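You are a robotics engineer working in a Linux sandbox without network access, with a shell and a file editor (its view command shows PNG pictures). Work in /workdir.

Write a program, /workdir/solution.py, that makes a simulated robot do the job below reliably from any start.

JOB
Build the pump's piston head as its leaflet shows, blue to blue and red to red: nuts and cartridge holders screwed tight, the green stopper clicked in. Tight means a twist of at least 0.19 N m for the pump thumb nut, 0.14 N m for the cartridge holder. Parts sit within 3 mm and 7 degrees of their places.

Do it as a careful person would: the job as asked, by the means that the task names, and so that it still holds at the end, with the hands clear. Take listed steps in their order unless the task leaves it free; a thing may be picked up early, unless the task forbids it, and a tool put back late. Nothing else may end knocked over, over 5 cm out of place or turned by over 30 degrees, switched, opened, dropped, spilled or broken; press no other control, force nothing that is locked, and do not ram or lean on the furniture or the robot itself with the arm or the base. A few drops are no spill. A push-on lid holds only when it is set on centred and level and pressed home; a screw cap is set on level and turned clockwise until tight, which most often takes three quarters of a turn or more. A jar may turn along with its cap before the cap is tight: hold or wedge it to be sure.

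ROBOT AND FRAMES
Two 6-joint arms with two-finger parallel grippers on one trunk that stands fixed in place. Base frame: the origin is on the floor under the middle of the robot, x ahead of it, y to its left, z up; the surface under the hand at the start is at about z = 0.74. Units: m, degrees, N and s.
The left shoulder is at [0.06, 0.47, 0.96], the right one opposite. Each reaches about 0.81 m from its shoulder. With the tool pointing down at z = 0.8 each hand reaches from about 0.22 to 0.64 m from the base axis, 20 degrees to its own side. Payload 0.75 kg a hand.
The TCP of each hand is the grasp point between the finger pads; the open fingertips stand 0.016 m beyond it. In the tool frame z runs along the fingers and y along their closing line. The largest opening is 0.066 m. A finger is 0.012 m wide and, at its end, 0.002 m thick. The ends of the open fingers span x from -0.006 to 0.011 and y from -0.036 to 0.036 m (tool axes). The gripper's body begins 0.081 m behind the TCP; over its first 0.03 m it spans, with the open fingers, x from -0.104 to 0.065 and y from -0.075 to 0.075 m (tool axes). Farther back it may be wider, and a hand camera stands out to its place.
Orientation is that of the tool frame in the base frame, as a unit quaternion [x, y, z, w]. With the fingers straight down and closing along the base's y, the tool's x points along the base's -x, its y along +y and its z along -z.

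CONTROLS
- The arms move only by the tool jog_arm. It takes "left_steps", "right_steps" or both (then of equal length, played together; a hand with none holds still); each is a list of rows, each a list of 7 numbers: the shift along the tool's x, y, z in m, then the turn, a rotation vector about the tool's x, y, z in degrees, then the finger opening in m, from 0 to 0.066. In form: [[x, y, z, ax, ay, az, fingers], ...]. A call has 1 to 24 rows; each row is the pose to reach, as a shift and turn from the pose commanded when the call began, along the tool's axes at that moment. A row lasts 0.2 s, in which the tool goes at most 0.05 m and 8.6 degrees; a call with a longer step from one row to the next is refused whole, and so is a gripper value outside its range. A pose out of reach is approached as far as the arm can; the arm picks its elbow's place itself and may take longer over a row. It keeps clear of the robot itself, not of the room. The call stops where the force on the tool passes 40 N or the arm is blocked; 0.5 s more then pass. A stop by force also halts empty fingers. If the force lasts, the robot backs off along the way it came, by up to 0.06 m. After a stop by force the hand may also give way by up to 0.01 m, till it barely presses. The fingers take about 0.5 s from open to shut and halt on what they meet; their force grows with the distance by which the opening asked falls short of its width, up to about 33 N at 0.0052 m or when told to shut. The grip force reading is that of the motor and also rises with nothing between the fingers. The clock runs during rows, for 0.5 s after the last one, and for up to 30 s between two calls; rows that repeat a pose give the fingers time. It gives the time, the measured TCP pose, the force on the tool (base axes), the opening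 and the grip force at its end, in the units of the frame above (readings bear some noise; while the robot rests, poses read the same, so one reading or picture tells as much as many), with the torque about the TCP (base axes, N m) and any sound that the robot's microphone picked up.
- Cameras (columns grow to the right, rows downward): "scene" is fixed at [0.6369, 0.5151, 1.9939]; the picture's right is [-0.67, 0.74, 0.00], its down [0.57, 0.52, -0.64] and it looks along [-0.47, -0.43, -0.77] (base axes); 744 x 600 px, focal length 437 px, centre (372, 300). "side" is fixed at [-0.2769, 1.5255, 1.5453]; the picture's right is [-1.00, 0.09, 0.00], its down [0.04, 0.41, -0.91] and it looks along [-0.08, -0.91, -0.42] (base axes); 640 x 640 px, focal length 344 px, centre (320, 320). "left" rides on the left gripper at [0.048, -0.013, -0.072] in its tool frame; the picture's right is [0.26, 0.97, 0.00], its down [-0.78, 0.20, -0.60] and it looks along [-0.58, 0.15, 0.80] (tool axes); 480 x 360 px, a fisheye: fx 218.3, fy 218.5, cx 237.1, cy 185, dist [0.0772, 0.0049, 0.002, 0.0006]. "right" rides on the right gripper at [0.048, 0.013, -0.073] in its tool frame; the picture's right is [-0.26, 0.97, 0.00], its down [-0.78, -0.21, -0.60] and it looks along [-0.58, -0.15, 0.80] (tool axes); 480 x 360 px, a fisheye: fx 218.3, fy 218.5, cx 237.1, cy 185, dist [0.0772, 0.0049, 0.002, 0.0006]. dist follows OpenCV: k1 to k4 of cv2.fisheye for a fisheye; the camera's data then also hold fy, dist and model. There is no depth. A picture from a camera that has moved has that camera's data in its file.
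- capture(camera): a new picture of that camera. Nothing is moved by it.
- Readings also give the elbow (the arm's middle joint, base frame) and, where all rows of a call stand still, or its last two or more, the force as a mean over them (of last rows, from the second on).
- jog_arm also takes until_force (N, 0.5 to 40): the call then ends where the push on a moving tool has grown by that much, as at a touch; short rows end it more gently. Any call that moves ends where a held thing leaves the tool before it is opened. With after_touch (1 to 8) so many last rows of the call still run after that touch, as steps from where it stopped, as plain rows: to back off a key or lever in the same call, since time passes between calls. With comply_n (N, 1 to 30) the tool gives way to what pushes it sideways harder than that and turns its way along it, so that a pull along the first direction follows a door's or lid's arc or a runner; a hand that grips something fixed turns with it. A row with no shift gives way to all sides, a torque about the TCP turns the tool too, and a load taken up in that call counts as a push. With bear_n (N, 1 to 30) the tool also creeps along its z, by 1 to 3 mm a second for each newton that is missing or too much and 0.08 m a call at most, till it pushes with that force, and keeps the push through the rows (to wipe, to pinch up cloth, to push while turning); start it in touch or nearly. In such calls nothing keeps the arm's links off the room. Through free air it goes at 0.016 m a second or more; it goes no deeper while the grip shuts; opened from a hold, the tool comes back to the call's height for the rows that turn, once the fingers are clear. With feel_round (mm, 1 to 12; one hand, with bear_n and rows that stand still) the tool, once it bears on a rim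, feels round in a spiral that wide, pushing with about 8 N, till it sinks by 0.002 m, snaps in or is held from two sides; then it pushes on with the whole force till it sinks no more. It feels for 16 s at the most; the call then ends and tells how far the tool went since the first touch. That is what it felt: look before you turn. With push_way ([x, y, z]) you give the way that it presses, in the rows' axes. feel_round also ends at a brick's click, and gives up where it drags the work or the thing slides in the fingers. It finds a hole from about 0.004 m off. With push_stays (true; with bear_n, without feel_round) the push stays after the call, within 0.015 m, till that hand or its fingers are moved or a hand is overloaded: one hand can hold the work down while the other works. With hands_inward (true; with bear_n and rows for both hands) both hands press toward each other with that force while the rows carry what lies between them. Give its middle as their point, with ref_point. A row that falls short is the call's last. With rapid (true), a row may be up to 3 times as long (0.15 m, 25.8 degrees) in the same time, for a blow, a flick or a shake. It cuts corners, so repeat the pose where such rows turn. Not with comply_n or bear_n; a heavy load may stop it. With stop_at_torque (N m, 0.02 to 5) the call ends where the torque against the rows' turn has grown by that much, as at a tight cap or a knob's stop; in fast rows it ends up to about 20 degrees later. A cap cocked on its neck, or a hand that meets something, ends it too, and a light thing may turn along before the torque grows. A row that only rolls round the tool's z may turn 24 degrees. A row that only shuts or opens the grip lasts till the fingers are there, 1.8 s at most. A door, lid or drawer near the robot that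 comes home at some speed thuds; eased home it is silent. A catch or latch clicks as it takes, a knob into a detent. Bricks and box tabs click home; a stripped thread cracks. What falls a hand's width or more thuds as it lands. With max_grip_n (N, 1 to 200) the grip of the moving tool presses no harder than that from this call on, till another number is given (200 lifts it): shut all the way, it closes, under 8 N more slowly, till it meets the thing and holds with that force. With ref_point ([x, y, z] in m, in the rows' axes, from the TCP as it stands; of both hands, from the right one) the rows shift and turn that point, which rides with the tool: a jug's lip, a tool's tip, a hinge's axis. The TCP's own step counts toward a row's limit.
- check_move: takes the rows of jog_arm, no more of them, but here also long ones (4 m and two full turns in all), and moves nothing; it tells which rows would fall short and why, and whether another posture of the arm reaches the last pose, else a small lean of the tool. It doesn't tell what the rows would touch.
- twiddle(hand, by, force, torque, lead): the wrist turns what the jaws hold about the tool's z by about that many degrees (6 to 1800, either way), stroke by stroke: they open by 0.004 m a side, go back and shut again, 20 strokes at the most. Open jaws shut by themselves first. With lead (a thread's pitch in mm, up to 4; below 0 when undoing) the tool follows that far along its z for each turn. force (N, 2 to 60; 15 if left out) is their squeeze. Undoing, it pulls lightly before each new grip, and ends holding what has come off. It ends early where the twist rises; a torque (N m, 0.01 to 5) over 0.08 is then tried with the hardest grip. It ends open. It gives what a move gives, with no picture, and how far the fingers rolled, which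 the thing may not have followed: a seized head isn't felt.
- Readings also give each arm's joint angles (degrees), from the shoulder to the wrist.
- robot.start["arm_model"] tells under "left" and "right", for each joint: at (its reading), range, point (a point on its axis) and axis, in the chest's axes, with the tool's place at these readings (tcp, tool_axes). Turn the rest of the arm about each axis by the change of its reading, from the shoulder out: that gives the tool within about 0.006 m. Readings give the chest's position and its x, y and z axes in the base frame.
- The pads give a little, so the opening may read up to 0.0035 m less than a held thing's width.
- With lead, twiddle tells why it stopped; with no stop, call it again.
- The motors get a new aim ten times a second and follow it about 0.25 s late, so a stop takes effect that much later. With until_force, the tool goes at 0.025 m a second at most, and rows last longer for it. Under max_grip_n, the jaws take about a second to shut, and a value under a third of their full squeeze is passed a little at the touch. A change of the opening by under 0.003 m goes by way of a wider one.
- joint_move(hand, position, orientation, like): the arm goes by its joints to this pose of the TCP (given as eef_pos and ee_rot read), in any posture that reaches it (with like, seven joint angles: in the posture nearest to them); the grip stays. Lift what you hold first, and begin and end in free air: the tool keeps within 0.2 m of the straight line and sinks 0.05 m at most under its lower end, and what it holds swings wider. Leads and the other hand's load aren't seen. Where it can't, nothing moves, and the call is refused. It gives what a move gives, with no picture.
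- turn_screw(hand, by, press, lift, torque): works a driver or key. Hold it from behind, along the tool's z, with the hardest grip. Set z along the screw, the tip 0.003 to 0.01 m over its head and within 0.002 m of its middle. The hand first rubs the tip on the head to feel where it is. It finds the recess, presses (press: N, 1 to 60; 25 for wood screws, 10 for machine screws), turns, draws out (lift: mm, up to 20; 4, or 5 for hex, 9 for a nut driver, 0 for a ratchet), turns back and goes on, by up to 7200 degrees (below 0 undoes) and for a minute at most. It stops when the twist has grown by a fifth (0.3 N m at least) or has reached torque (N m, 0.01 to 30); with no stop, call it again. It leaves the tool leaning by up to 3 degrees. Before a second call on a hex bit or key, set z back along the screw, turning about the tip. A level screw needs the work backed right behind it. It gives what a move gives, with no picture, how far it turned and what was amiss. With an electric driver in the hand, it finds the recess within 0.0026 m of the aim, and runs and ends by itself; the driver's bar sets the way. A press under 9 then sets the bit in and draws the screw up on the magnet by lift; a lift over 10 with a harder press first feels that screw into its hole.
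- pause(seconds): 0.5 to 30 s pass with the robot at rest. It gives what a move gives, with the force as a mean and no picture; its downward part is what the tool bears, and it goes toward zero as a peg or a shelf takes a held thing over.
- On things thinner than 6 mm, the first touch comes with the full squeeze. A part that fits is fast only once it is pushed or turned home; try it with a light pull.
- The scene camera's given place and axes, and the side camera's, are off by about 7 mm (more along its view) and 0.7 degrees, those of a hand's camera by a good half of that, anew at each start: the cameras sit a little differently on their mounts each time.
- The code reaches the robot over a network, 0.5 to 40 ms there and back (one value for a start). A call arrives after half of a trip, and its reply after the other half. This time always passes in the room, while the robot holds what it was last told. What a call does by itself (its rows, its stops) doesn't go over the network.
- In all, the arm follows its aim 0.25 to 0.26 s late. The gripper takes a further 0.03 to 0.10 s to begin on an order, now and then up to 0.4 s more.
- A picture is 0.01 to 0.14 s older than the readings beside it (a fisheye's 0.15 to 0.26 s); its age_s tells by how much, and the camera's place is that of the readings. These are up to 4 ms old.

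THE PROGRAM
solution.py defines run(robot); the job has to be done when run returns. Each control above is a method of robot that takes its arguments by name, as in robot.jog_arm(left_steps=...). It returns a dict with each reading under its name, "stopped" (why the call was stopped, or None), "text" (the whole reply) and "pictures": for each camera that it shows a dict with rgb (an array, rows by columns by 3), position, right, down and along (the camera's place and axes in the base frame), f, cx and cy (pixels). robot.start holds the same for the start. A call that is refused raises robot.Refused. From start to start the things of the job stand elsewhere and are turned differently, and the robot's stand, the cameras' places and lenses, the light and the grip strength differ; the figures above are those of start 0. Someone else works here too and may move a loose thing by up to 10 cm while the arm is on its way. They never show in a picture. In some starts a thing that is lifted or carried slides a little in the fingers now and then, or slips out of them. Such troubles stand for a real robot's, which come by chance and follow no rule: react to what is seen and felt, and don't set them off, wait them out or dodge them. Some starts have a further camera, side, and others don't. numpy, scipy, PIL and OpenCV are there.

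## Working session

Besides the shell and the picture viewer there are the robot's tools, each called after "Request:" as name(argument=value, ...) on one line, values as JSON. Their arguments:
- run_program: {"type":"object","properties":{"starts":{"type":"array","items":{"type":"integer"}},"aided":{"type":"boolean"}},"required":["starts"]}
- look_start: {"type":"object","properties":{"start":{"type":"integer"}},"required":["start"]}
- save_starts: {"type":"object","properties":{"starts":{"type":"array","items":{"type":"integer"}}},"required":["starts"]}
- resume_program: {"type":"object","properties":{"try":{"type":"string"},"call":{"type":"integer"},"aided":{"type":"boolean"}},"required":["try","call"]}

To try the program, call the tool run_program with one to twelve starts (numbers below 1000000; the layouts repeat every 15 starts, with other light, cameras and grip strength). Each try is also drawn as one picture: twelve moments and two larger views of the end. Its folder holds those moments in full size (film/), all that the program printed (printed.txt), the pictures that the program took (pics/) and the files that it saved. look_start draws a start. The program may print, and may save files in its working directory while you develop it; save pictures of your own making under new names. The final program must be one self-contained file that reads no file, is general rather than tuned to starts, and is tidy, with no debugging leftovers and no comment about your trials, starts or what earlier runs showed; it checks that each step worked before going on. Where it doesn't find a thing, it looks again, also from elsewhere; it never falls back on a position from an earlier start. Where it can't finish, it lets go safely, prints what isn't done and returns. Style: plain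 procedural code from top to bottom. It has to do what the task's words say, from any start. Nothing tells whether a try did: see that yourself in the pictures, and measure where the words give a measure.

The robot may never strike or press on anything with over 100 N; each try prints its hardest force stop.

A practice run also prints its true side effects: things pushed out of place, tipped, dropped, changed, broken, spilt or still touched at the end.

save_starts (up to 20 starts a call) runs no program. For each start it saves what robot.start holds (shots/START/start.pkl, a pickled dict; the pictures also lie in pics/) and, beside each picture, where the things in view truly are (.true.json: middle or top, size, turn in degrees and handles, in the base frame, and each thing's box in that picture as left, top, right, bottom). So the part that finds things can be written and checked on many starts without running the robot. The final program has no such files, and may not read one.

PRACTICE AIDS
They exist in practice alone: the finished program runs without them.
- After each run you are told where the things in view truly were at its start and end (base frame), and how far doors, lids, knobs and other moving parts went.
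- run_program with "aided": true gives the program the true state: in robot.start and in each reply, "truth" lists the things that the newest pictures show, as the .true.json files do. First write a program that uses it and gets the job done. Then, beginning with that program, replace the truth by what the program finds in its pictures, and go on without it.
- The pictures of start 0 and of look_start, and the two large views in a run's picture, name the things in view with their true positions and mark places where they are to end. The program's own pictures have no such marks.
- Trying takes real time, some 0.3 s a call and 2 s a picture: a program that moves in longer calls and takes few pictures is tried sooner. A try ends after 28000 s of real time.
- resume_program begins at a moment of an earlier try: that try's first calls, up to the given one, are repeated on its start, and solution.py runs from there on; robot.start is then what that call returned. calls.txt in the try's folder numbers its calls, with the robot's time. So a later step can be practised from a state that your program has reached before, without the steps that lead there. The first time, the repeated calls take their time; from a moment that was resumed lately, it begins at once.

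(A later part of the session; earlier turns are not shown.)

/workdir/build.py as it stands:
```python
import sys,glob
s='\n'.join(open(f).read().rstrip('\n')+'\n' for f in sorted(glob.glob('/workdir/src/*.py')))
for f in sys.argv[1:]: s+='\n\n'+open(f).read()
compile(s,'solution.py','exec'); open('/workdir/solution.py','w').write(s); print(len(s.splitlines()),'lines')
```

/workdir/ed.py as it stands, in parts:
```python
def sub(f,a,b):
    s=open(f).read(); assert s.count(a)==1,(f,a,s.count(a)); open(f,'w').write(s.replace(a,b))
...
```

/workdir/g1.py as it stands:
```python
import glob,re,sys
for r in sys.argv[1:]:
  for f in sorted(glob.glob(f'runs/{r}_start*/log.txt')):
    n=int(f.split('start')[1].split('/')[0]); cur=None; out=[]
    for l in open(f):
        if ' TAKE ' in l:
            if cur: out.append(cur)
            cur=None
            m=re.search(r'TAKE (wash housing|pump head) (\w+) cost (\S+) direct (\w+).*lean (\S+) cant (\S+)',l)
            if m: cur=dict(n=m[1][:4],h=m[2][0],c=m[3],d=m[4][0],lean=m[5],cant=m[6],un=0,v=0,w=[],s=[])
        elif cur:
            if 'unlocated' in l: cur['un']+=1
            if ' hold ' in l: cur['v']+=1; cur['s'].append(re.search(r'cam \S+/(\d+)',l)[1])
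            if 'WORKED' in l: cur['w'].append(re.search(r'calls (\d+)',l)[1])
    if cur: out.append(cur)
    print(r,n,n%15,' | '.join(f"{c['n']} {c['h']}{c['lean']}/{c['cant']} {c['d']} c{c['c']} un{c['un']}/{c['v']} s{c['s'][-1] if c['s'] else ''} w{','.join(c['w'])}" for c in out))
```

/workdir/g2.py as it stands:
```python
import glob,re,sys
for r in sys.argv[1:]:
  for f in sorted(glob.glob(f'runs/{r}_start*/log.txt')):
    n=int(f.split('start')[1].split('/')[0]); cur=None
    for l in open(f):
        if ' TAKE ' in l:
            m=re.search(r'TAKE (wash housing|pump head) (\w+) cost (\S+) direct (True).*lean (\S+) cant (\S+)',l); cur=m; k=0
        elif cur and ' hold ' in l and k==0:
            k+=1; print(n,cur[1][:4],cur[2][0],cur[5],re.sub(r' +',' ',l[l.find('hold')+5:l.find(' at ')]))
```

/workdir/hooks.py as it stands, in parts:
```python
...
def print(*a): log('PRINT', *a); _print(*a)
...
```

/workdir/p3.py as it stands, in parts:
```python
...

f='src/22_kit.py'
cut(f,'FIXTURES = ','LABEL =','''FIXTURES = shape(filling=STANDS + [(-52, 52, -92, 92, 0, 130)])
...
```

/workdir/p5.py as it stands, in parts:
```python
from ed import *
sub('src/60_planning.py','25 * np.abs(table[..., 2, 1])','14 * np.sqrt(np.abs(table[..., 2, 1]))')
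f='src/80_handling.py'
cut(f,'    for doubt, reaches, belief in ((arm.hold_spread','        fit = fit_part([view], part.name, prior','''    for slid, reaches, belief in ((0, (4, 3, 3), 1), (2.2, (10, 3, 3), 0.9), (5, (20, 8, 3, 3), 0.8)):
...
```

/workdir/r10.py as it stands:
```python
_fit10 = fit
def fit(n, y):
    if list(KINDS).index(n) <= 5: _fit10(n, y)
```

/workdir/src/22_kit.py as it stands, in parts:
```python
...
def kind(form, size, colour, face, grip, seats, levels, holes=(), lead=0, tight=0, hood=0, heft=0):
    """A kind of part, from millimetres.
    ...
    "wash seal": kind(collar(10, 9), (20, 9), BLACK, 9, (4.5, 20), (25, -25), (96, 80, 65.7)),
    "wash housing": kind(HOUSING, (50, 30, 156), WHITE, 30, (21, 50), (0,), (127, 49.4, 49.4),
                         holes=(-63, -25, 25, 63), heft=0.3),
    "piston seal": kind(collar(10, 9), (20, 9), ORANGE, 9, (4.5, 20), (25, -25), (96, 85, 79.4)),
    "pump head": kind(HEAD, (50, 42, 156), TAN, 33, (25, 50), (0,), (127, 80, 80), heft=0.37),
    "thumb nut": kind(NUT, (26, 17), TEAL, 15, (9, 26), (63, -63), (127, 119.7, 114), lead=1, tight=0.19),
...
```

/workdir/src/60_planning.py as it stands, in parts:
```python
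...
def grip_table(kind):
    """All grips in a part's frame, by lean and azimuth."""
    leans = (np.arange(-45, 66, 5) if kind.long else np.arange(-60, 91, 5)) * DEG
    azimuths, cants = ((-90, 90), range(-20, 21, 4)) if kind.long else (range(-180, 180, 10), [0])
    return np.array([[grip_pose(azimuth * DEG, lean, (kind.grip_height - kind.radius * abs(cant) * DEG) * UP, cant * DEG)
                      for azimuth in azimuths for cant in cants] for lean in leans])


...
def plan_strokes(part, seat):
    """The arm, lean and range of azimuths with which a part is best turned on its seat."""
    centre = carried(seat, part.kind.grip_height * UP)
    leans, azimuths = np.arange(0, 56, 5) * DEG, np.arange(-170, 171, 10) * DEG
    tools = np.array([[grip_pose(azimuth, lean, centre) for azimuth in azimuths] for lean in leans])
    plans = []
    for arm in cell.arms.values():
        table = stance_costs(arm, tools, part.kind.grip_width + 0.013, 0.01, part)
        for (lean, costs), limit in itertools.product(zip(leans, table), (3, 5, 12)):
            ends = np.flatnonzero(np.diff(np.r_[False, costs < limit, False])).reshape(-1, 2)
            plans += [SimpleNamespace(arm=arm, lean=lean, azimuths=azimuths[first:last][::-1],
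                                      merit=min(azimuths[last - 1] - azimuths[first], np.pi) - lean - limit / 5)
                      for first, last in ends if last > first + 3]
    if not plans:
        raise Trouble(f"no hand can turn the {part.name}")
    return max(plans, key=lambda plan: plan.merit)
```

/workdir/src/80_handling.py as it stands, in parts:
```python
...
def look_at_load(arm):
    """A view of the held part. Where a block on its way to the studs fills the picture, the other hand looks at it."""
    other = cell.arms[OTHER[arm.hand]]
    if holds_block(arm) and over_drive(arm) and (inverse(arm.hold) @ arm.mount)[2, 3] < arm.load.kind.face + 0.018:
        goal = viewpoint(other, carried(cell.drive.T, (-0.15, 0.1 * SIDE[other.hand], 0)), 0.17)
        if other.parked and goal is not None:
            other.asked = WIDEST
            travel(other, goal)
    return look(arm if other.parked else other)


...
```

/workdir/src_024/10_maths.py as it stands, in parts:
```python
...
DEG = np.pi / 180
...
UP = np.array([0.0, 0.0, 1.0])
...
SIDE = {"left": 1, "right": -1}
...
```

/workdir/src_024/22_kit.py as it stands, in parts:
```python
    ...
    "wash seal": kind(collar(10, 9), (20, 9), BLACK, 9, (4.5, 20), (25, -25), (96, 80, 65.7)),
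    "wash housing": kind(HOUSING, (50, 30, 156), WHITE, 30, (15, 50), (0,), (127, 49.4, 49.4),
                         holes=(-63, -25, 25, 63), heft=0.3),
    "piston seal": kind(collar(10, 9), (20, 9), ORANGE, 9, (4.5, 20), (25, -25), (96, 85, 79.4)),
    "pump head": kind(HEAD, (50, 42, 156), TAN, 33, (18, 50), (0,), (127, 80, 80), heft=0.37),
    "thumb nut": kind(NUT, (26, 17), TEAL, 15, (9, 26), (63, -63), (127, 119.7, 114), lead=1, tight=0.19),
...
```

View /workdir/v/a.png

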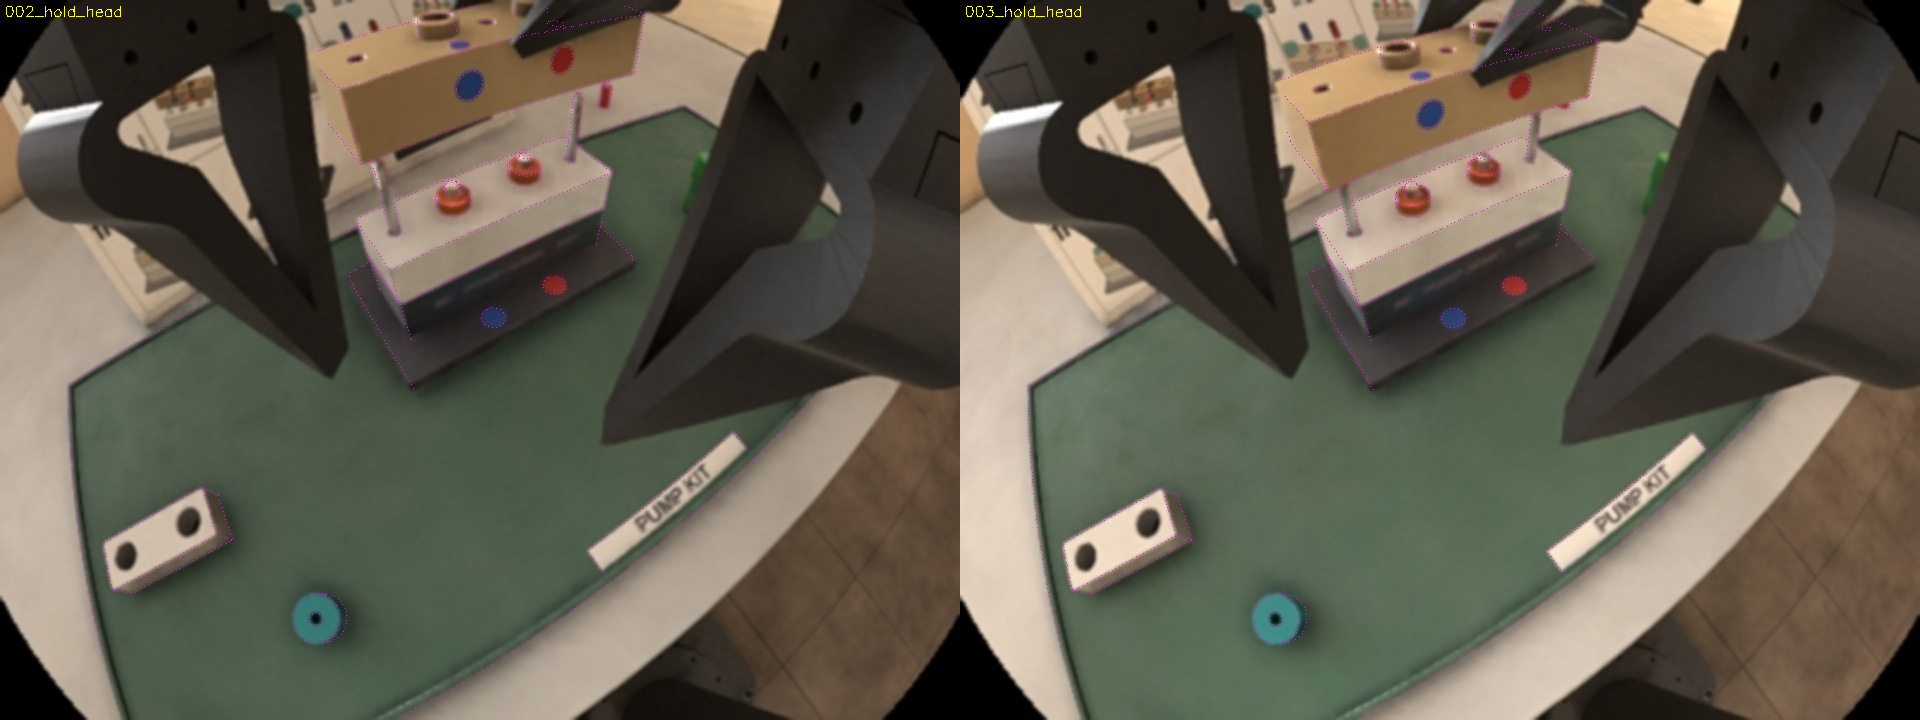

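```bash
cd /workdir && python3 - <<'E'
from ed import *
sub('src/80_handling.py','''(-0.15, 0.1 * SIDE[other.hand], 0)), 0.17)''','''(-0.15, 0.11 * SIDE[other.hand], 0)), 0.2)''')
E
python3 build.py dev.py hooks.py r10.py
```

```text
1939 lines
```

Request:
run_program(starts=[95,110,111,125,130,141,114,108])

```text
start 95: the program ran to its end; ended at 463 s after 310 calls; force stops 0; side effects: none; picture: runs/027_start95/film.png
truly, at the start (base frame, m): pump piston middle [0.49, 0.3, 0.78], turned -90.0 degrees; guide bush middle [0.401, 0.128, 0.752], turned 27.0 degrees; wash seal middle [0.426, 0.329, 0.75], turned -80.0 degrees; piston seal middle [0.37, 0.325, 0.75], turned -46.0 degrees; pump piston middle [0.49, 0.25, 0.78], turned -90.0 degrees; guide bush middle [0.323, 0.152, 0.746], turned -3.0 degrees; wash seal middle [0.454, 0.084, 0.75], turned 56.0 degrees; piston seal middle [0.532, 0.26, 0.75], turned 66.0 degrees; wash housing middle [0.59, 0.225, 0.761], turned -90.0 degrees; pump head middle [0.59, -0.225, 0.767], turned -90.0 degrees; inlet check cartridge middle [0.444, 0.011, 0.762], turned 16.0 degrees; outlet check cartridge middle [0.445, -0.094, 0.762], turned 117.0 degrees; pump thumb nut middle [0.328, -0.024, 0.748], turned -82.0 degrees; cartridge holder middle [0.393, -0.053, 0.765], turned -122.0 degrees; pump thumb nut middle [0.437, -0.294, 0.754], turned 42.0 degrees; cartridge holder middle [0.39, -0.103, 0.765], turned -29.0 degrees
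truly, at the end (base frame, m): pump piston middle [0.555, -0.025, 0.808], turned 172.0 degrees; piston seal middle [0.555, 0.025, 0.83], turned 84.0 degrees; pump piston middle [0.555, 0.025, 0.808], turned -146.0 degrees; piston seal middle [0.555, -0.025, 0.83], turned 139.0 degrees; wash housing middle [0.554, 0.001, 0.811], turned -90.0 degrees; pump head middle [0.555, 0.0, 0.847], turned -90.0 degrees; inlet check cartridge middle [0.444, 0.011, 0.762], turned 16.0 degrees; outlet check cartridge middle [0.445, -0.094, 0.762], turned 117.0 degrees; pump thumb nut middle [0.328, -0.024, 0.748], turned -82.0 degrees; cartridge holder middle [0.393, -0.053, 0.765], turned -122.0 degrees; pump thumb nut middle [0.437, -0.294, 0.754], turned 42.0 degrees; cartridge holder middle [0.39, -0.103, 0.765], turned -29.0 degrees; purge stopper middle [0.64, -0.264, 0.776], turned -34.0 degrees
Looking again, as the right hand doesn't hold the wash seal.
The piston head is built.

start 110: the program ran to its end; ended at 411 s after 282 calls; force stops 0; side effects: none; picture: runs/027_start110/film.png
truly, at the start (base frame, m): pump piston middle [0.49, 0.3, 0.78], turned -90.0 degrees; guide bush middle [0.401, 0.128, 0.752], turned 27.0 degrees; wash seal middle [0.426, 0.329, 0.75], turned -80.0 degrees; piston seal middle [0.37, 0.325, 0.75], turned -46.0 degrees; pump piston middle [0.49, 0.25, 0.78], turned -90.0 degrees; guide bush middle [0.323, 0.152, 0.746], turned -3.0 degrees; wash seal middle [0.454, 0.084, 0.75], turned 56.0 degrees; piston seal middle [0.532, 0.26, 0.75], turned 66.0 degrees; wash housing middle [0.59, 0.225, 0.761], turned -90.0 degrees; pump head middle [0.59, -0.225, 0.767], turned -90.0 degrees; inlet check cartridge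 middle [0.444, 0.011, 0.762], turned 16.0 degrees; outlet check cartridge middle [0.445, -0.094, 0.762], turned 117.0 degrees; pump thumb nut middle [0.328, -0.024, 0.748], turned -82.0 degrees; cartridge holder middle [0.393, -0.053, 0.765], turned -122.0 degrees; pump thumb nut middle [0.437, -0.294, 0.754], turned 42.0 degrees; cartridge holder middle [0.39, -0.103, 0.765], turned -29.0 degrees
truly, at the end (base frame, m): pump piston middle [0.555, -0.025, 0.808], turned 176.0 degrees; piston seal middle [0.555, 0.025, 0.83], turned 84.0 degrees; pump piston middle [0.555, 0.025, 0.808], turned -146.0 degrees; piston seal middle [0.555, -0.025, 0.83], turned 142.0 degrees; wash housing middle [0.555, 0.001, 0.811], turned -90.0 degrees; pump head middle [0.555, 0.0, 0.847], turned -90.0 degrees; inlet check cartridge middle [0.444, 0.011, 0.762], turned 16.0 degrees; outlet check cartridge middle [0.445, -0.094, 0.762], turned 117.0 degrees; pump thumb nut middle [0.328, -0.024, 0.748], turned -82.0 degrees; cartridge holder middle [0.393, -0.053, 0.765], turned -122.0 degrees; pump thumb nut middle [0.437, -0.294, 0.754], turned 42.0 degrees; cartridge holder middle [0.39, -0.103, 0.765], turned -29.0 degrees; purge stopper middle [0.64, -0.264, 0.776], turned -34.0 degrees
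The piston head is built.

start 111: the program ran to its end; ended at 832 s after 562 calls; force stops 0; side effects: none; picture: runs/027_start111/film.png
truly, at the start (base frame, m): pump piston middle [0.54, 0.2, 0.78], turned -90.0 degrees; guide bush middle [0.415, 0.04, 0.752], turned 42.0 degrees; wash seal middle [0.546, 0.101, 0.75], turned 148.0 degrees; piston seal middle [0.455, -0.015, 0.75], turned -102.0 degrees; pump piston middle [0.54, 0.15, 0.78], turned -90.0 degrees; guide bush middle [0.521, 0.327, 0.746], turned 159.0 degrees; wash seal middle [0.524, 0.046, 0.75], turned 115.0 degrees; piston seal middle [0.512, -0.102, 0.75], turned -150.0 degrees; wash housing middle [0.64, 0.125, 0.761], turned -90.0 degrees; pump head middle [0.631, -0.31, 0.767], turned -47.0 degrees; inlet check cartridge middle [0.357, -0.036, 0.756], turned 102.0 degrees; outlet check cartridge middle [0.444, -0.183, 0.762], turned -25.0 degrees; pump thumb nut middle [0.429, -0.276, 0.754], turned 153.0 degrees; cartridge holder middle [0.747, -0.365, 0.759], turned 155.0 degrees; pump thumb nut middle [0.413, -0.132, 0.754], turned -113.0 degrees; cartridge holder middle [0.492, -0.301, 0.765], turned 59.0 degrees
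truly, at the end (base frame, m): pump piston middle [0.605, -0.075, 0.808], turned -129.0 degrees; guide bush middle [0.605, -0.075, 0.806], turned 62.0 degrees; wash seal middle [0.605, -0.125, 0.816], turned 92.0 degrees; piston seal middle [0.605, -0.075, 0.83], turned -95.0 degrees; pump piston middle [0.605, -0.125, 0.808], turned -165.0 degrees; guide bush middle [0.606, -0.125, 0.806], turned 12.0 degrees; wash seal middle [0.605, -0.075, 0.816], turned 87.0 degrees; piston seal middle [0.605, -0.125, 0.83], turned -169.0 degrees; wash housing middle [0.605, -0.1, 0.811], turned -90.0 degrees; pump head middle [0.605, -0.1, 0.847], turned -90.0 degrees; inlet check cartridge middle [0.357, -0.036, 0.756], turned 102.0 degrees; outlet check cartridge middle [0.444, -0.183, 0.762], turned -25.0 degrees; pump thumb nut middle [0.429, -0.276, 0.754], turned 153.0 degrees; cartridge holder middle [0.747, -0.365, 0.759], turned 155.0 degrees; pump thumb nut middle [0.413, -0.132, 0.754], turned -112.0 degrees; cartridge holder middle [0.492, -0.301, 0.765], turned 59.0 degrees
Looking again, as the guide bush is not where it was expected.
Looking again, as a move was stopped in row 10 (right hand): the held thing left the tool; the commanded pose is now the measured one.
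The piston head is built.

start 125: the program ran to its end; ended at 534 s after 366 calls; force stops 0; side effects: none; picture: runs/027_start125/film.png
truly, at the start (base frame, m): pump piston middle [0.49, 0.3, 0.78], turned -90.0 degrees; guide bush middle [0.401, 0.128, 0.752], turned 27.0 degrees; wash seal middle [0.426, 0.329, 0.75], turned -80.0 degrees; piston seal middle [0.37, 0.325, 0.75], turned -46.0 degrees; pump piston middle [0.49, 0.25, 0.78], turned -90.0 degrees; guide bush middle [0.323, 0.152, 0.746], turned -3.0 degrees; wash seal middle [0.454, 0.084, 0.75], turned 56.0 degrees; piston seal middle [0.532, 0.26, 0.75], turned 66.0 degrees; wash housing middle [0.59, 0.225, 0.761], turned -90.0 degrees; pump head middle [0.59, -0.225, 0.767], turned -90.0 degrees; inlet check cartridge middle [0.444, 0.011, 0.762], turned 16.0 degrees; outlet check cartridge middle [0.445, -0.094, 0.762], turned 117.0 degrees; pump thumb nut middle [0.328, -0.024, 0.748], turned -82.0 degrees; cartridge holder middle [0.393, -0.053, 0.765], turned -122.0 degrees; pump thumb nut middle [0.437, -0.294, 0.754], turned 42.0 degrees; cartridge holder middle [0.39, -0.103, 0.765], turned -29.0 degrees
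truly, at the end (base frame, m): pump piston middle [0.555, -0.025, 0.808], turned -13.0 degrees; piston seal middle [0.555, 0.025, 0.83], turned 82.0 degrees; pump piston middle [0.555, 0.025, 0.808], turned -146.0 degrees; piston seal middle [0.555, -0.025, 0.83], turned 150.0 degrees; wash housing middle [0.555, 0.001, 0.811], turned -90.0 degrees; pump head middle [0.555, 0.0, 0.847], turned -90.0 degrees; inlet check cartridge middle [0.444, 0.011, 0.762], turned 16.0 degrees; outlet check cartridge middle [0.445, -0.094, 0.762], turned 117.0 degrees; pump thumb nut middle [0.328, -0.024, 0.748], turned -82.0 degrees; cartridge holder middle [0.393, -0.053, 0.765], turned -122.0 degrees; pump thumb nut middle [0.437, -0.294, 0.754], turned 42.0 degrees; cartridge holder middle [0.39, -0.103, 0.765], turned -29.0 degrees; purge stopper middle [0.64, -0.264, 0.776], turned -34.0 degrees
Looking again, as a move was stopped in row 2 (left hand): the held thing left the tool; the commanded pose is now the measured one.
Looking again, as a move was stopped in row 14 (right hand): the held thing left the tool; the commanded pose is now the measured one.
The piston head is built.

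start 130: the program ran to its end; ended at 365 s after 252 calls; force stops 0; side effects: none; picture: runs/027_start130/film.png
truly, at the start (base frame, m): pump piston middle [0.49, 0.3, 0.78], turned -90.0 degrees; guide bush middle [0.365, -0.001, 0.752], turned -118.0 degrees; wash seal middle [0.397, 0.249, 0.75], turned 85.0 degrees; piston seal middle [0.632, 0.397, 0.744], turned 40.0 degrees; pump piston middle [0.49, 0.25, 0.78], turned -90.0 degrees; guide bush middle [0.313, -0.174, 0.746], turned 135.0 degrees; wash seal middle [0.52, 0.176, 0.75], turned 77.0 degrees; piston seal middle [0.412, 0.385, 0.744], turned 109.0 degrees; wash housing middle [0.59, 0.225, 0.761], turned -90.0 degrees; pump head middle [0.59, -0.225, 0.767], turned -90.0 degrees; inlet check cartridge middle [0.358, -0.242, 0.762], turned -28.0 degrees; outlet check cartridge middle [0.717, -0.262, 0.756], turned 17.0 degrees; pump thumb nut middle [0.408, 0.199, 0.754], turned 10.0 degrees; cartridge holder middle [0.382, -0.111, 0.765], turned -70.0 degrees; pump thumb nut middle [0.365, 0.297, 0.754], turned -80.0 degrees; cartridge holder middle [0.464, -0.269, 0.765], turned 135.0 degrees
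truly, at the end (base frame, m): pump piston middle [0.555, -0.025, 0.808], turned 174.0 degrees; piston seal middle [0.555, 0.026, 0.83], turned -68.0 degrees; pump piston middle [0.555, 0.025, 0.808], turned -142.0 degrees; piston seal middle [0.555, -0.025, 0.83], turned -172.0 degrees; wash housing middle [0.555, 0.001, 0.811], turned -90.0 degrees; pump head middle [0.555, 0.0, 0.847], turned -90.0 degrees; inlet check cartridge middle [0.358, -0.242, 0.762], turned -28.0 degrees; pump thumb nut middle [0.408, 0.199, 0.754], turned 10.0 degrees; cartridge holder middle [0.382, -0.111, 0.765], turned -70.0 degrees; pump thumb nut middle [0.365, 0.297, 0.754], turned -80.0 degrees; cartridge holder middle [0.464, -0.269, 0.765], turned 135.0 degrees; purge stopper middle [0.528, -0.188, 0.776], turned 119.0 degrees
The piston head is built.

start 141: the program ran to its end; ended at 613 s after 408 calls; force stops 0; side effects: none; picture: runs/027_start141/film.png
truly, at the start (base frame, m): pump piston middle [0.54, 0.2, 0.78], turned -90.0 degrees; guide bush middle [0.415, 0.04, 0.752], turned 42.0 degrees; wash seal middle [0.546, 0.101, 0.75], turned 149.0 degrees; piston seal middle [0.455, -0.015, 0.75], turned -102.0 degrees; pump piston middle [0.54, 0.15, 0.78], turned -90.0 degrees; guide bush middle [0.521, 0.328, 0.746], turned 159.0 degrees; wash seal middle [0.524, 0.046, 0.75], turned 116.0 degrees; wash housing middle [0.64, 0.125, 0.761], turned -90.0 degrees; pump head middle [0.631, -0.31, 0.767], turned -46.0 degrees; inlet check cartridge middle [0.357, -0.036, 0.756], turned 102.0 degrees; outlet check cartridge middle [0.444, -0.183, 0.762], turned -25.0 degrees; pump thumb nut middle [0.429, -0.276, 0.754], turned 153.0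 degrees; cartridge holder middle [0.747, -0.365, 0.759], turned 155.0 degrees; pump thumb nut middle [0.413, -0.132, 0.754], turned -112.0 degrees; cartridge holder middle [0.492, -0.301, 0.765], turned 59.0 degrees; purge stopper middle [0.508, -0.5, 0.77], turned -120.0 degrees
truly, at the end (base frame, m): guide bush middle [0.605, -0.075, 0.806], turned 56.0 degrees; piston seal middle [0.606, -0.125, 0.83], turned -124.0 degrees; pump piston middle [0.605, -0.075, 0.808], turned -100.0 degrees; piston seal middle [0.605, -0.075, 0.83], turned -124.0 degrees; wash housing middle [0.605, -0.1, 0.811], turned -90.0 degrees; pump head middle [0.605, -0.1, 0.847], turned -90.0 degrees; inlet check cartridge middle [0.357, -0.036, 0.756], turned 102.0 degrees; outlet check cartridge middle [0.444, -0.183, 0.762], turned -25.0 degrees; pump thumb nut middle [0.429, -0.276, 0.754], turned 153.0 degrees; cartridge holder middle [0.747, -0.365, 0.759], turned 155.0 degrees; pump thumb nut middle [0.413, -0.132, 0.754], turned -112.0 degrees; cartridge holder middle [0.492, -0.301, 0.765], turned 59.0 degrees; purge stopper middle [0.508, -0.5, 0.77], turned -120.0 degrees
Looking again, as a move was stopped in row 2 (left hand): the held thing left the tool; the commanded pose is now the measured one.
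The piston head is built.

start 114: the program ran to its end; ended at 329 s after 237 calls; force stops 0; side effects: none; picture: runs/027_start114/film.png
truly, at the start (base frame, m): pump piston middle [0.44, 0.25, 0.78], turned -90.0 degrees; guide bush middle [0.324, -0.042, 0.752], turned -18.0 degrees; wash seal middle [0.505, 0.221, 0.75], turned 79.0 degrees; piston seal middle [0.349, 0.164, 0.75], turned 83.0 degrees; pump piston middle [0.44, 0.2, 0.78], turned -90.0 degrees; guide bush middle [0.418, -0.171, 0.752], turned 93.0 degrees; wash seal middle [0.31, 0.275, 0.75], turned 117.0 degrees; piston seal middle [0.425, -0.027, 0.75], turned 105.0 degrees; wash housing middle [0.521, 0.101, 0.761], turned -1.0 degrees; pump head middle [0.54, -0.275, 0.767], turned -90.0 degrees; inlet check cartridge middle [0.264, -0.103, 0.756], turned -6.0 degrees; outlet check cartridge middle [0.463, -0.17, 0.762], turned -179.0 degrees; pump thumb nut middle [0.327, -0.257, 0.754], turned -18.0 degrees; cartridge holder middle [0.376, -0.094, 0.765], turned -74.0 degrees; pump thumb nut middle [0.375, -0.372, 0.754], turned 165.0 degrees; cartridge holder middle [0.404, -0.215, 0.765], turned -70.0 degrees
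truly, at the end (base frame, m): pump piston middle [0.505, -0.075, 0.808], turned 169.0 degrees; pump piston middle [0.505, -0.025, 0.808], turned -146.0 degrees; piston seal middle [0.505, -0.026, 0.83], turned 114.0 degrees; wash housing middle [0.505, -0.05, 0.811], turned -90.0 degrees; pump head middle [0.505, -0.05, 0.847], turned -90.0 degrees; inlet check cartridge middle [0.264, -0.103, 0.756], turned -6.0 degrees; outlet check cartridge middle [0.463, -0.17, 0.762], turned -179.0 degrees; pump thumb nut middle [0.327, -0.257, 0.754], turned -18.0 degrees; cartridge holder middle [0.376, -0.094, 0.765], turned -73.0 degrees; pump thumb nut middle [0.375, -0.372, 0.754], turned 165.0 degrees; cartridge holder middle [0.404, -0.215, 0.765], turned -70.0 degrees; purge stopper middle [0.276, -0.19, 0.77], turned -140.0 degrees
The piston head is built.

start 108: the program ran to its end; ended at 379 s after 278 calls; force stops 0; side effects: none; picture: runs/027_start108/film.png
truly, at the start (base frame, m): pump piston middle [0.49, 0.35, 0.78], turned -90.0 degrees; guide bush middle [0.425, 0.178, 0.752], turned -14.0 degrees; wash seal middle [0.307, 0.148, 0.744], turned -7.0 degrees; piston seal middle [0.43, 0.276, 0.75], turned -153.0 degrees; pump piston middle [0.49, 0.3, 0.78], turned -90.0 degrees; guide bush middle [0.381, -0.137, 0.752], turned -91.0 degrees; wash seal middle [0.391, 0.46, 0.744], turned -13.0 degrees; piston seal middle [0.412, 0.119, 0.75], turned 165.0 degrees; wash housing middle [0.528, 0.474, 0.755], turned 5.0 degrees; pump head middle [0.589, -0.144, 0.767], turned -105.0 degrees; inlet check cartridge middle [0.397, -0.204, 0.762], turned -146.0 degrees; outlet check cartridge middle [0.447, 0.097, 0.762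], turned 126.0 degrees; pump thumb nut middle [0.31, 0.201, 0.748], turned -10.0 degrees; cartridge holder middle [0.444, -0.106, 0.765], turned 149.0 degrees; pump thumb nut middle [0.617, 0.205, 0.754], turned 95.0 degrees; cartridge holder middle [0.445, -0.378, 0.759], turned 144.0 degrees
truly, at the end (base frame, m): pump piston middle [0.555, 0.025, 0.808], turned -73.0 degrees; pump piston middle [0.555, 0.075, 0.808], turned -11.0 degrees; wash housing middle [0.555, 0.05, 0.811], turned -90.0 degrees; pump head middle [0.555, 0.05, 0.847], turned -90.0 degrees; inlet check cartridge middle [0.397, -0.204, 0.762], turned -146.0 degrees; outlet check cartridge middle [0.447, 0.097, 0.762], turned 126.0 degrees; pump thumb nut middle [0.31, 0.201, 0.748], turned -10.0 degrees; cartridge holder middle [0.444, -0.106, 0.765], turned 149.0 degrees; pump thumb nut middle [0.617, 0.205, 0.754], turned 95.0 degrees; cartridge holder middle [0.445, -0.378, 0.759], turned 144.0 degrees; purge stopper middle [0.46, -0.203, 0.776], turned 37.0 degrees
The piston head is built.
```

```bash
cd /workdir && python3 g1.py 027; python3 g2.py 027 | cut -c1-150
```

```text
027 108 3 wash l10/0 F c11.14 un0/2 s130 w | wash l40/0 T c4.71 un0/2 s61 w7 | pump r30/0 F c11.90 un0/2 s153 w | pump l45/0 T c3.89 un0/2 s50 w11
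027 110 5 wash l55/0 T c9.10 un0/2 s484 w7 | pump r15/0 F c14.84 un0/2 s176 w | pump r55/0 T c6.88 un0/2 s481 w14
027 111 6 wash l46/8 F c33.48 un0/2 s150 w | wash r55/0 T c9.49 un0/2 s417 w11 | pump r5/0 F c18.14 un0/2 s331 w | pump r55/0 T c6.67 un0/2 s494 w7
027 114 9 wash l50/0 T c6.49 un0/2 s447 w8 | pump r25/0 T c1.93 un0/2 s69 w6
027 125 5 wash l55/0 T c9.37 un0/2 s466 w8 | pump r15/0 F c14.84 un0/2 s193 w | pump r55/0 T c6.95 un0/0 s w | pump r55/0 T c9.18 un0/2 s497 w7
027 130 10 wash l55/0 T c8.83 un0/2 s506 w11 | pump r55/0 T c5.83 un0/2 s522 w7
027 141 6 wash l51/8 F c33.19 un0/2 s97 w | wash r50/0 T c9.08 un0/2 s398 w11 | pump r5/0 F c18.34 un0/2 s315 w | pump r55/0 T c6.53 un0/2 s455 w6
027 95 5 wash l55/0 T c9.33 un0/2 s463 w7 | pump r15/0 F c15.04 un0/2 s163 w | pump r55/0 T c6.90 un0/2 s543 w8
108 wash l 40 v30 cam 0.99/59 fits 0.81/0.56 0.82/0.56 0.83/0.57 moved [-0.09 1.15 -0.42 0.24 -0.1 0.05] camjump [-0.11 -0.08 0.09]
108 pump l 45 v46 cam 0.97/46 fits 0.57/0.55 0.60/0.58 0.59/0.57 moved [ 0.19 -0.75 0.16 -0.3 -0.13 0.35] camjump [ 0.02 -0.05 -0.06]
110 wash l 55 v27 cam 0.80/481 fits 0.65/0.56 0.65/0.56 0.66/0.56 moved [-0.15 -0.53 -1.08 0.07 0.1 -0. ] camjump [158.05 105.73 -28.58]
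110 pump r 55 v43 cam 0.72/484 fits 0.65/0.57 0.65/0.57 0.66/0.57 moved [-0.03 0.99 0.58 0.01 -0. 0.18] camjump [ 170.33 -111.43 -28.02]
111 wash r 55 v48 cam 0.83/429 fits 0.74/0.61 0.74/0.61 0.75/0.62 moved [ 0.88 0.21 0.77 0.48 -0.05 0.1 ] camjump [ 196.78 -142.4 -22.05]
111 pump r 55 v64 cam 0.86/501 fits 0.31/0.26 0.71/0.64 0.72/0.64 moved [-0.06 0.63 -6.56 -0.73 0.1 0.25] camjump [ 197.69 -141.86 -24.22]
114 wash l 50 v26 cam 0.81/491 fits 0.63/0.55 0.63/0.55 0.63/0.55 moved [ 0.16 -1.24 -0.96 -0.12 -0.03 -0.11] camjump [161.26 108.74 -35.87]
114 pump r 25 v38 cam 0.96/64 fits 0.70/0.56 0.67/0.53 0.70/0.56 moved [ 0.01 0.5 -0.06 0.08 0.07 -0.03] camjump [-0.42 0.26 -0.14]
125 wash l 55 v27 cam 0.80/494 fits 0.64/0.54 0.65/0.56 0.66/0.56 moved [-0.22 -1.23 -0.91 -0.29 0.02 -0.24] camjump [159.99 105.55 -31.74]
125 pump r 55 v44 cam 0.74/505 fits 0.61/0.54 0.62/0.54 0.63/0.55 moved [0.1 0.63 0.61 0.17 0.16 0.33] camjump [ 168.39 -104.03 -21.52]
130 wash l 55 v27 cam 0.90/523 fits 0.71/0.58 0.72/0.58 0.72/0.58 moved [-0.01 -1.38 -0.01 0.01 0.1 -0.13] camjump [161.66 95.32 -29.51]
130 pump r 55 v39 cam 0.80/525 fits 0.69/0.59 0.69/0.59 0.69/0.59 moved [ 0.75 -0.28 0.48 -0.06 -0.02 0.09] camjump [ 168.52 -101.57 -27.03]
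141 wash r 50 v47 cam 0.78/392 fits 0.67/0.56 0.68/0.57 0.68/0.57 moved [ 0.19 1.18 1.54 0.25 -0.22 -0.05] camjump [ 200.76 -143.94 -27.23]
141 pump r 55 v63 cam 0.81/465 fits 0.66/0.59 0.68/0.61 0.67/0.60 moved [ 0.03 1.26 1.61 0.47 -0.16 0.07] camjump [ 201.18 -146.04 -35.01]
95 wash l 55 v27 cam 0.85/514 fits 0.67/0.57 0.67/0.57 0.67/0.57 moved [-0.15 -0.9 -1.29 -0.16 0.05 -0.11] camjump [150.95 111.09 -32.63]
95 pump r 55 v43 cam 0.80/560 fits 0.63/0.55 0.64/0.56 0.65/0.57 moved [-0.55 1.49 0.37 0.03 0.04 0.27] camjump [ 166.9 -114.88 -20.59]
```

```bash
cd /workdir && for n in 125 111 141 95; do echo == $n; grep -B5 -A0 "PRINT Looking" runs/027_start$n/log.txt | grep -v TEXT | cut -c1-170 | sed 's/  */ /g'; grep STOCK runs/027_start$n/log.txt | cut -c1-100; done; grep -h " hold " runs/02[2-7]_start*/log.txt | python3 -c "
import sys,re
import numpy as np
z=[]
for l in sys.stdin:
    m=re.search(r'cam (\S+)/(\d+).*moved \[(.*?)\]',l); v=np.array(m[3].split(),float)
    if int(m[2])>30 and v[2]<-2.5: z.append(v)
print(len(z)); np.set_printoptions(precision=1,suppress=True); print(np.array(sorted(z,key=lambda v:v[2])))"
```

```text
== 125
 94.4 see v5 cam 0.86/148 fits 0.68/0.52 0.43/0.30 moved [-0.09 0.54 -0.73 0.31 0.15 0.01]
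 96.0 glide [ 0.23 -0.68 -0.3 -0.25 -0.01 -0.19] F [ 2. -1.3 3.4] w 21.5
 97.4 gripped 29 N [ 0.39 -0.76 1.02 -0.21 -0.31 -0.01] F [-0.4 0.1 4.1] w 6.7
 99.5 guess [-61.31 299.6 98.85 18.99 31.8 ] F [ 2.6 -1.7 3.3] w 0.0
 99.5 PRINT Looking again, as a move was stopped in row 2 (left hand): the held thing left the tool; the commanded pose is now the measured one.
--
 427.2 see v42 cam 0.54/160 fits 0.68/0.44 0.68/0.44 moved [ 0.26 -1.53 -0.06 -0.12 -0.03 0.08]
 429.1 glide [ 0.55 0.58 -0.03 -0.01 -0.27 0.31] F [-8.3 -1.4 4. ] w 65.5
 430.4 gripped 29 N [ 0.52 0.57 1.15 -0.03 -0.3 0.49] F [-5.2 -2.7 3.9] w 49.6
 435.2 guess [ 36.99 -108.01 176.37 11.6 46.05] F [13.1 4.2 -1.7] w 0.0
 435.2 PRINT Looking again, as a move was stopped in row 14 (right hand): the held thing left the tool; the commanded pose is now the measured one.
  51.8 STOCK missing [] pump head 0.75 [  35 -225    1   -1    0]; wash housing 0.83 [ 36 225   1  -
 145.8 STOCK missing [] pump head 0.73 [  35 -225    1   -1    0]; wash housing 0.79 [ 35 225   1  -
 481.8 STOCK missing [] pump head 0.74 [  12 -220    1    0    0]; stopper 0.58 [  84 -264    0    0
== 111
 267.4 press [-157.04 190.38 0.44 0.13 -0.35] F [-7.6 7.8 6.3] w 22.4
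 270.6 see v24 cam 0.74/315 fits 0.74/0.74 0.74/0.74 moved [-1.35 0.77 -0. 0.03 -0.04 -0. ]
 270.6 TAKE guide bush right cost 3.03 direct True from [-157.36 190.76 -0. -0.04 -0.03] lean 40 cant 0 q [ 59. 60. 57. -27. 27. 39.] to [ -0. -25.]
 280.9 see v25 cam 0.60/154 fits 0.13/0.08 0.17/0.10 moved [0. 0. 0. 0. 0. 0.]
 280.9 gripped 0 N [ 2.18 0.64 34.1 0.05 0.32 0.22] F [ -6.4 -11. 3.5] w 48.5
 280.9 PRINT Looking again, as the guide bush is not where it was expected.
--
 401.7 glide [-0.47 0.57 0.69 -0.09 0.14 0.17] F [ -9.2 -12.9 4.7] w 38.0
 403.1 gripped 27 N [ 0.8 1.67 3.14 0.37 -0.2 0.06] F [-4.3 -6.9 3.5] w 22.4
 406.6 guess [-70.64 107.55 106.62 32.47 13.11] F [-7.9 -8.1 -0.1] w 0.0
 406.6 PRINT Looking again, as a move was stopped in row 10 (right hand): the held thing left the tool; the commanded pose is now the measured one.
  51.6 STOCK missing ['cartridge holder'] pump head 0.70 [  26 -210    0    0    0]; wash housing 0.
 108.1 STOCK missing [] pump head 0.63 [  26 -210    0    0    0]; wash housing 0.66 [ 36 226   0  -
 328.6 STOCK missing ['cartridge holder'] pump head 0.73 [  26 -210    0    0    0]; wash housing 0.
 382.8 STOCK missing [] pump head 0.69 [  26 -210    1    0    0]; wash housing 0.66 [ 36 226   0  -
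 454.8 STOCK missing ['cartridge holder'] pump head 0.72 [  26 -210    0    0    0]; wash housing 0.
 507.4 STOCK missing [] pump head 0.65 [  26 -210    1    0    0]; wash housing 0.66 [ 36 226   0  -
== 141
 70.7 see v1 cam 0.75/232 fits 0.70/0.69 0.69/0.69 moved [ 0.07 -0.59 0.39 0.16 0.15 0.01]
 72.3 glide [-1.62 0.18 -2.25 0.03 0.17 -0.14] F [ 3. -1.1 3.4] w 22.0
 73.6 gripped 21 N [-1.5 0.61 -1.08 0.16 0.09 -0.14] F [-1. 1.2 5.8] w 6.8
 75.6 guess [-67.68 292.07 95.76 9.41 -5.4 ] F [-10.7 7.1 -0.4] w 0.0
 75.6 PRINT Looking again, as a move was stopped in row 2 (left hand): the held thing left the tool; the commanded pose is now the measured one.
  51.1 STOCK missing [] pump head 0.75 [  26 -210    0    0    0]; wash housing 0.82 [ 35 225   1  -
 121.3 STOCK missing [] pump head 0.75 [  26 -210    0    0    0]; wash housing 0.83 [ 35 225   1  -
== 95
 171.7 FIT wash seal 0.03
 171.7 TAKE wash seal right cost 4.09 direct True from [-100.98 83.71 -0.05 0.01 0.01] lean 40 cant 0 q [ 51. 60. 59. 28. 26. -41.] to [ 0. 25.]
 183.9 see v17 cam 0.73/171 fits 0.32/0.21 0.75/0.49 moved [ 3.01 13.37 -0.17 -0.09 -0.03 0.01]
 185.5 glide [-1.27 -0.7 -2.48 -0.23 -0.21 0.27] F [ -9.9 -11.6 4.7] w 34.3
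 186.9 gripped 19 N [-0.14 -0.51 -1.02 -0.42 -0.29 0.27] F [-7.1 -9.2 3.7] w 0.0
 186.9 PRINT Looking again, as the right hand doesn't hold the wash seal.
  51.9 STOCK missing [] pump head 0.77 [  35 -225    0    0    0]; wash housing 0.85 [ 36 225   0  -
 235.6 STOCK missing [] pump head 0.72 [  35 -225    0    0    0]; wash housing 0.82 [ 35 225   0  -Traceback (most recent call last):
  File "<string>", line 6, in <module>
    m=re.search(r'cam (\S+)/(\d+).*moved \[(.*?)\]',l); v=np.array(m[3].split(),float)
                                                                   ~^^^
TypeError: 'NoneType' object is not subscriptable
```

```bash
cd /workdir && python3 - <<'E'
from ed import *
sub('src/22_kit.py','WHITE, 30, (21, 50)','WHITE, 30, (15, 50)')
sub('src/22_kit.py','TAN, 33, (25, 50)','TAN, 33, (18, 50)')
sub('src/60_planning.py','(kind.grip_height - kind.radius * abs(cant) * DEG) * UP','kind.grip_height * UP')
E
grep STOCK runs/027_start95/log.txt | grep -o "wash seal[^;]*"; python3 sn.py 027_start95 2 0.8 f 17-18
```

```text
wash seal 0.66 [-101   84    0    0    0]
wash seal 0.61 [-129  329    0    0    0]
wash seal 0.61 [-129  329    0    0    0]
wash seal 0.55 [-77 169   0   0   0]
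```

View /workdir/v/a.png

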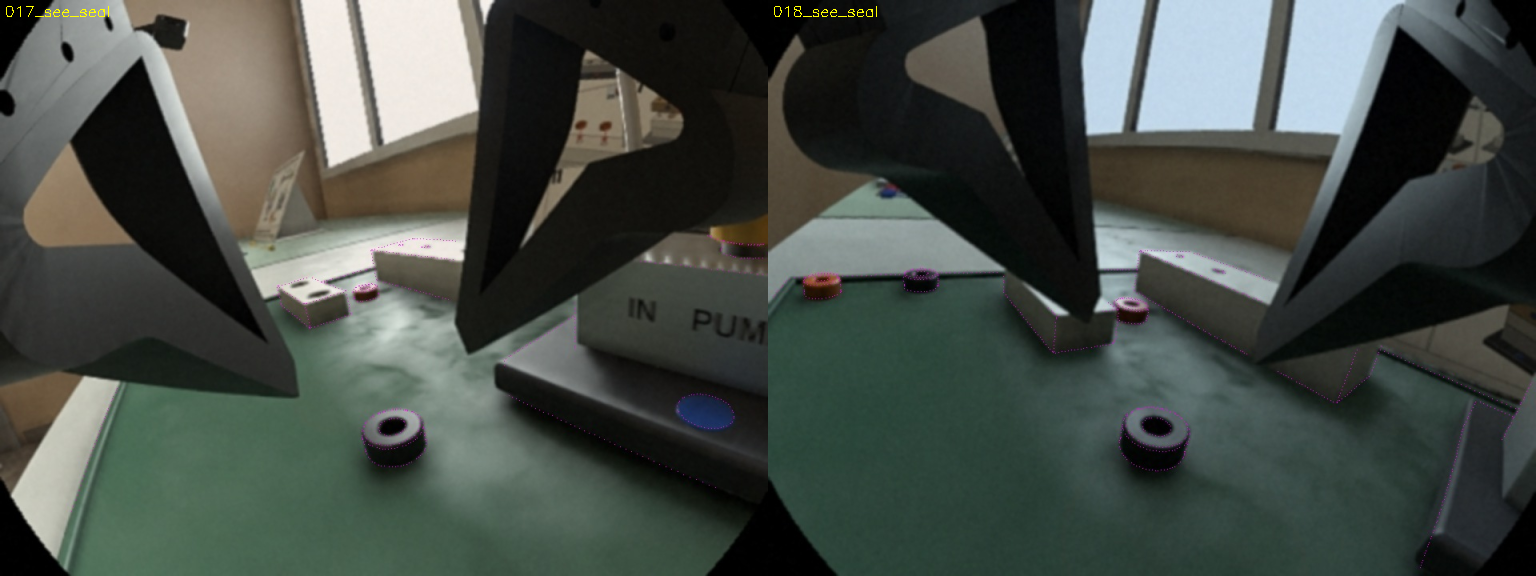

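```bash
cd /workdir && python3 build.py dev.py hooks.py; cp -r src src_028
```

```text
1934 lines
```

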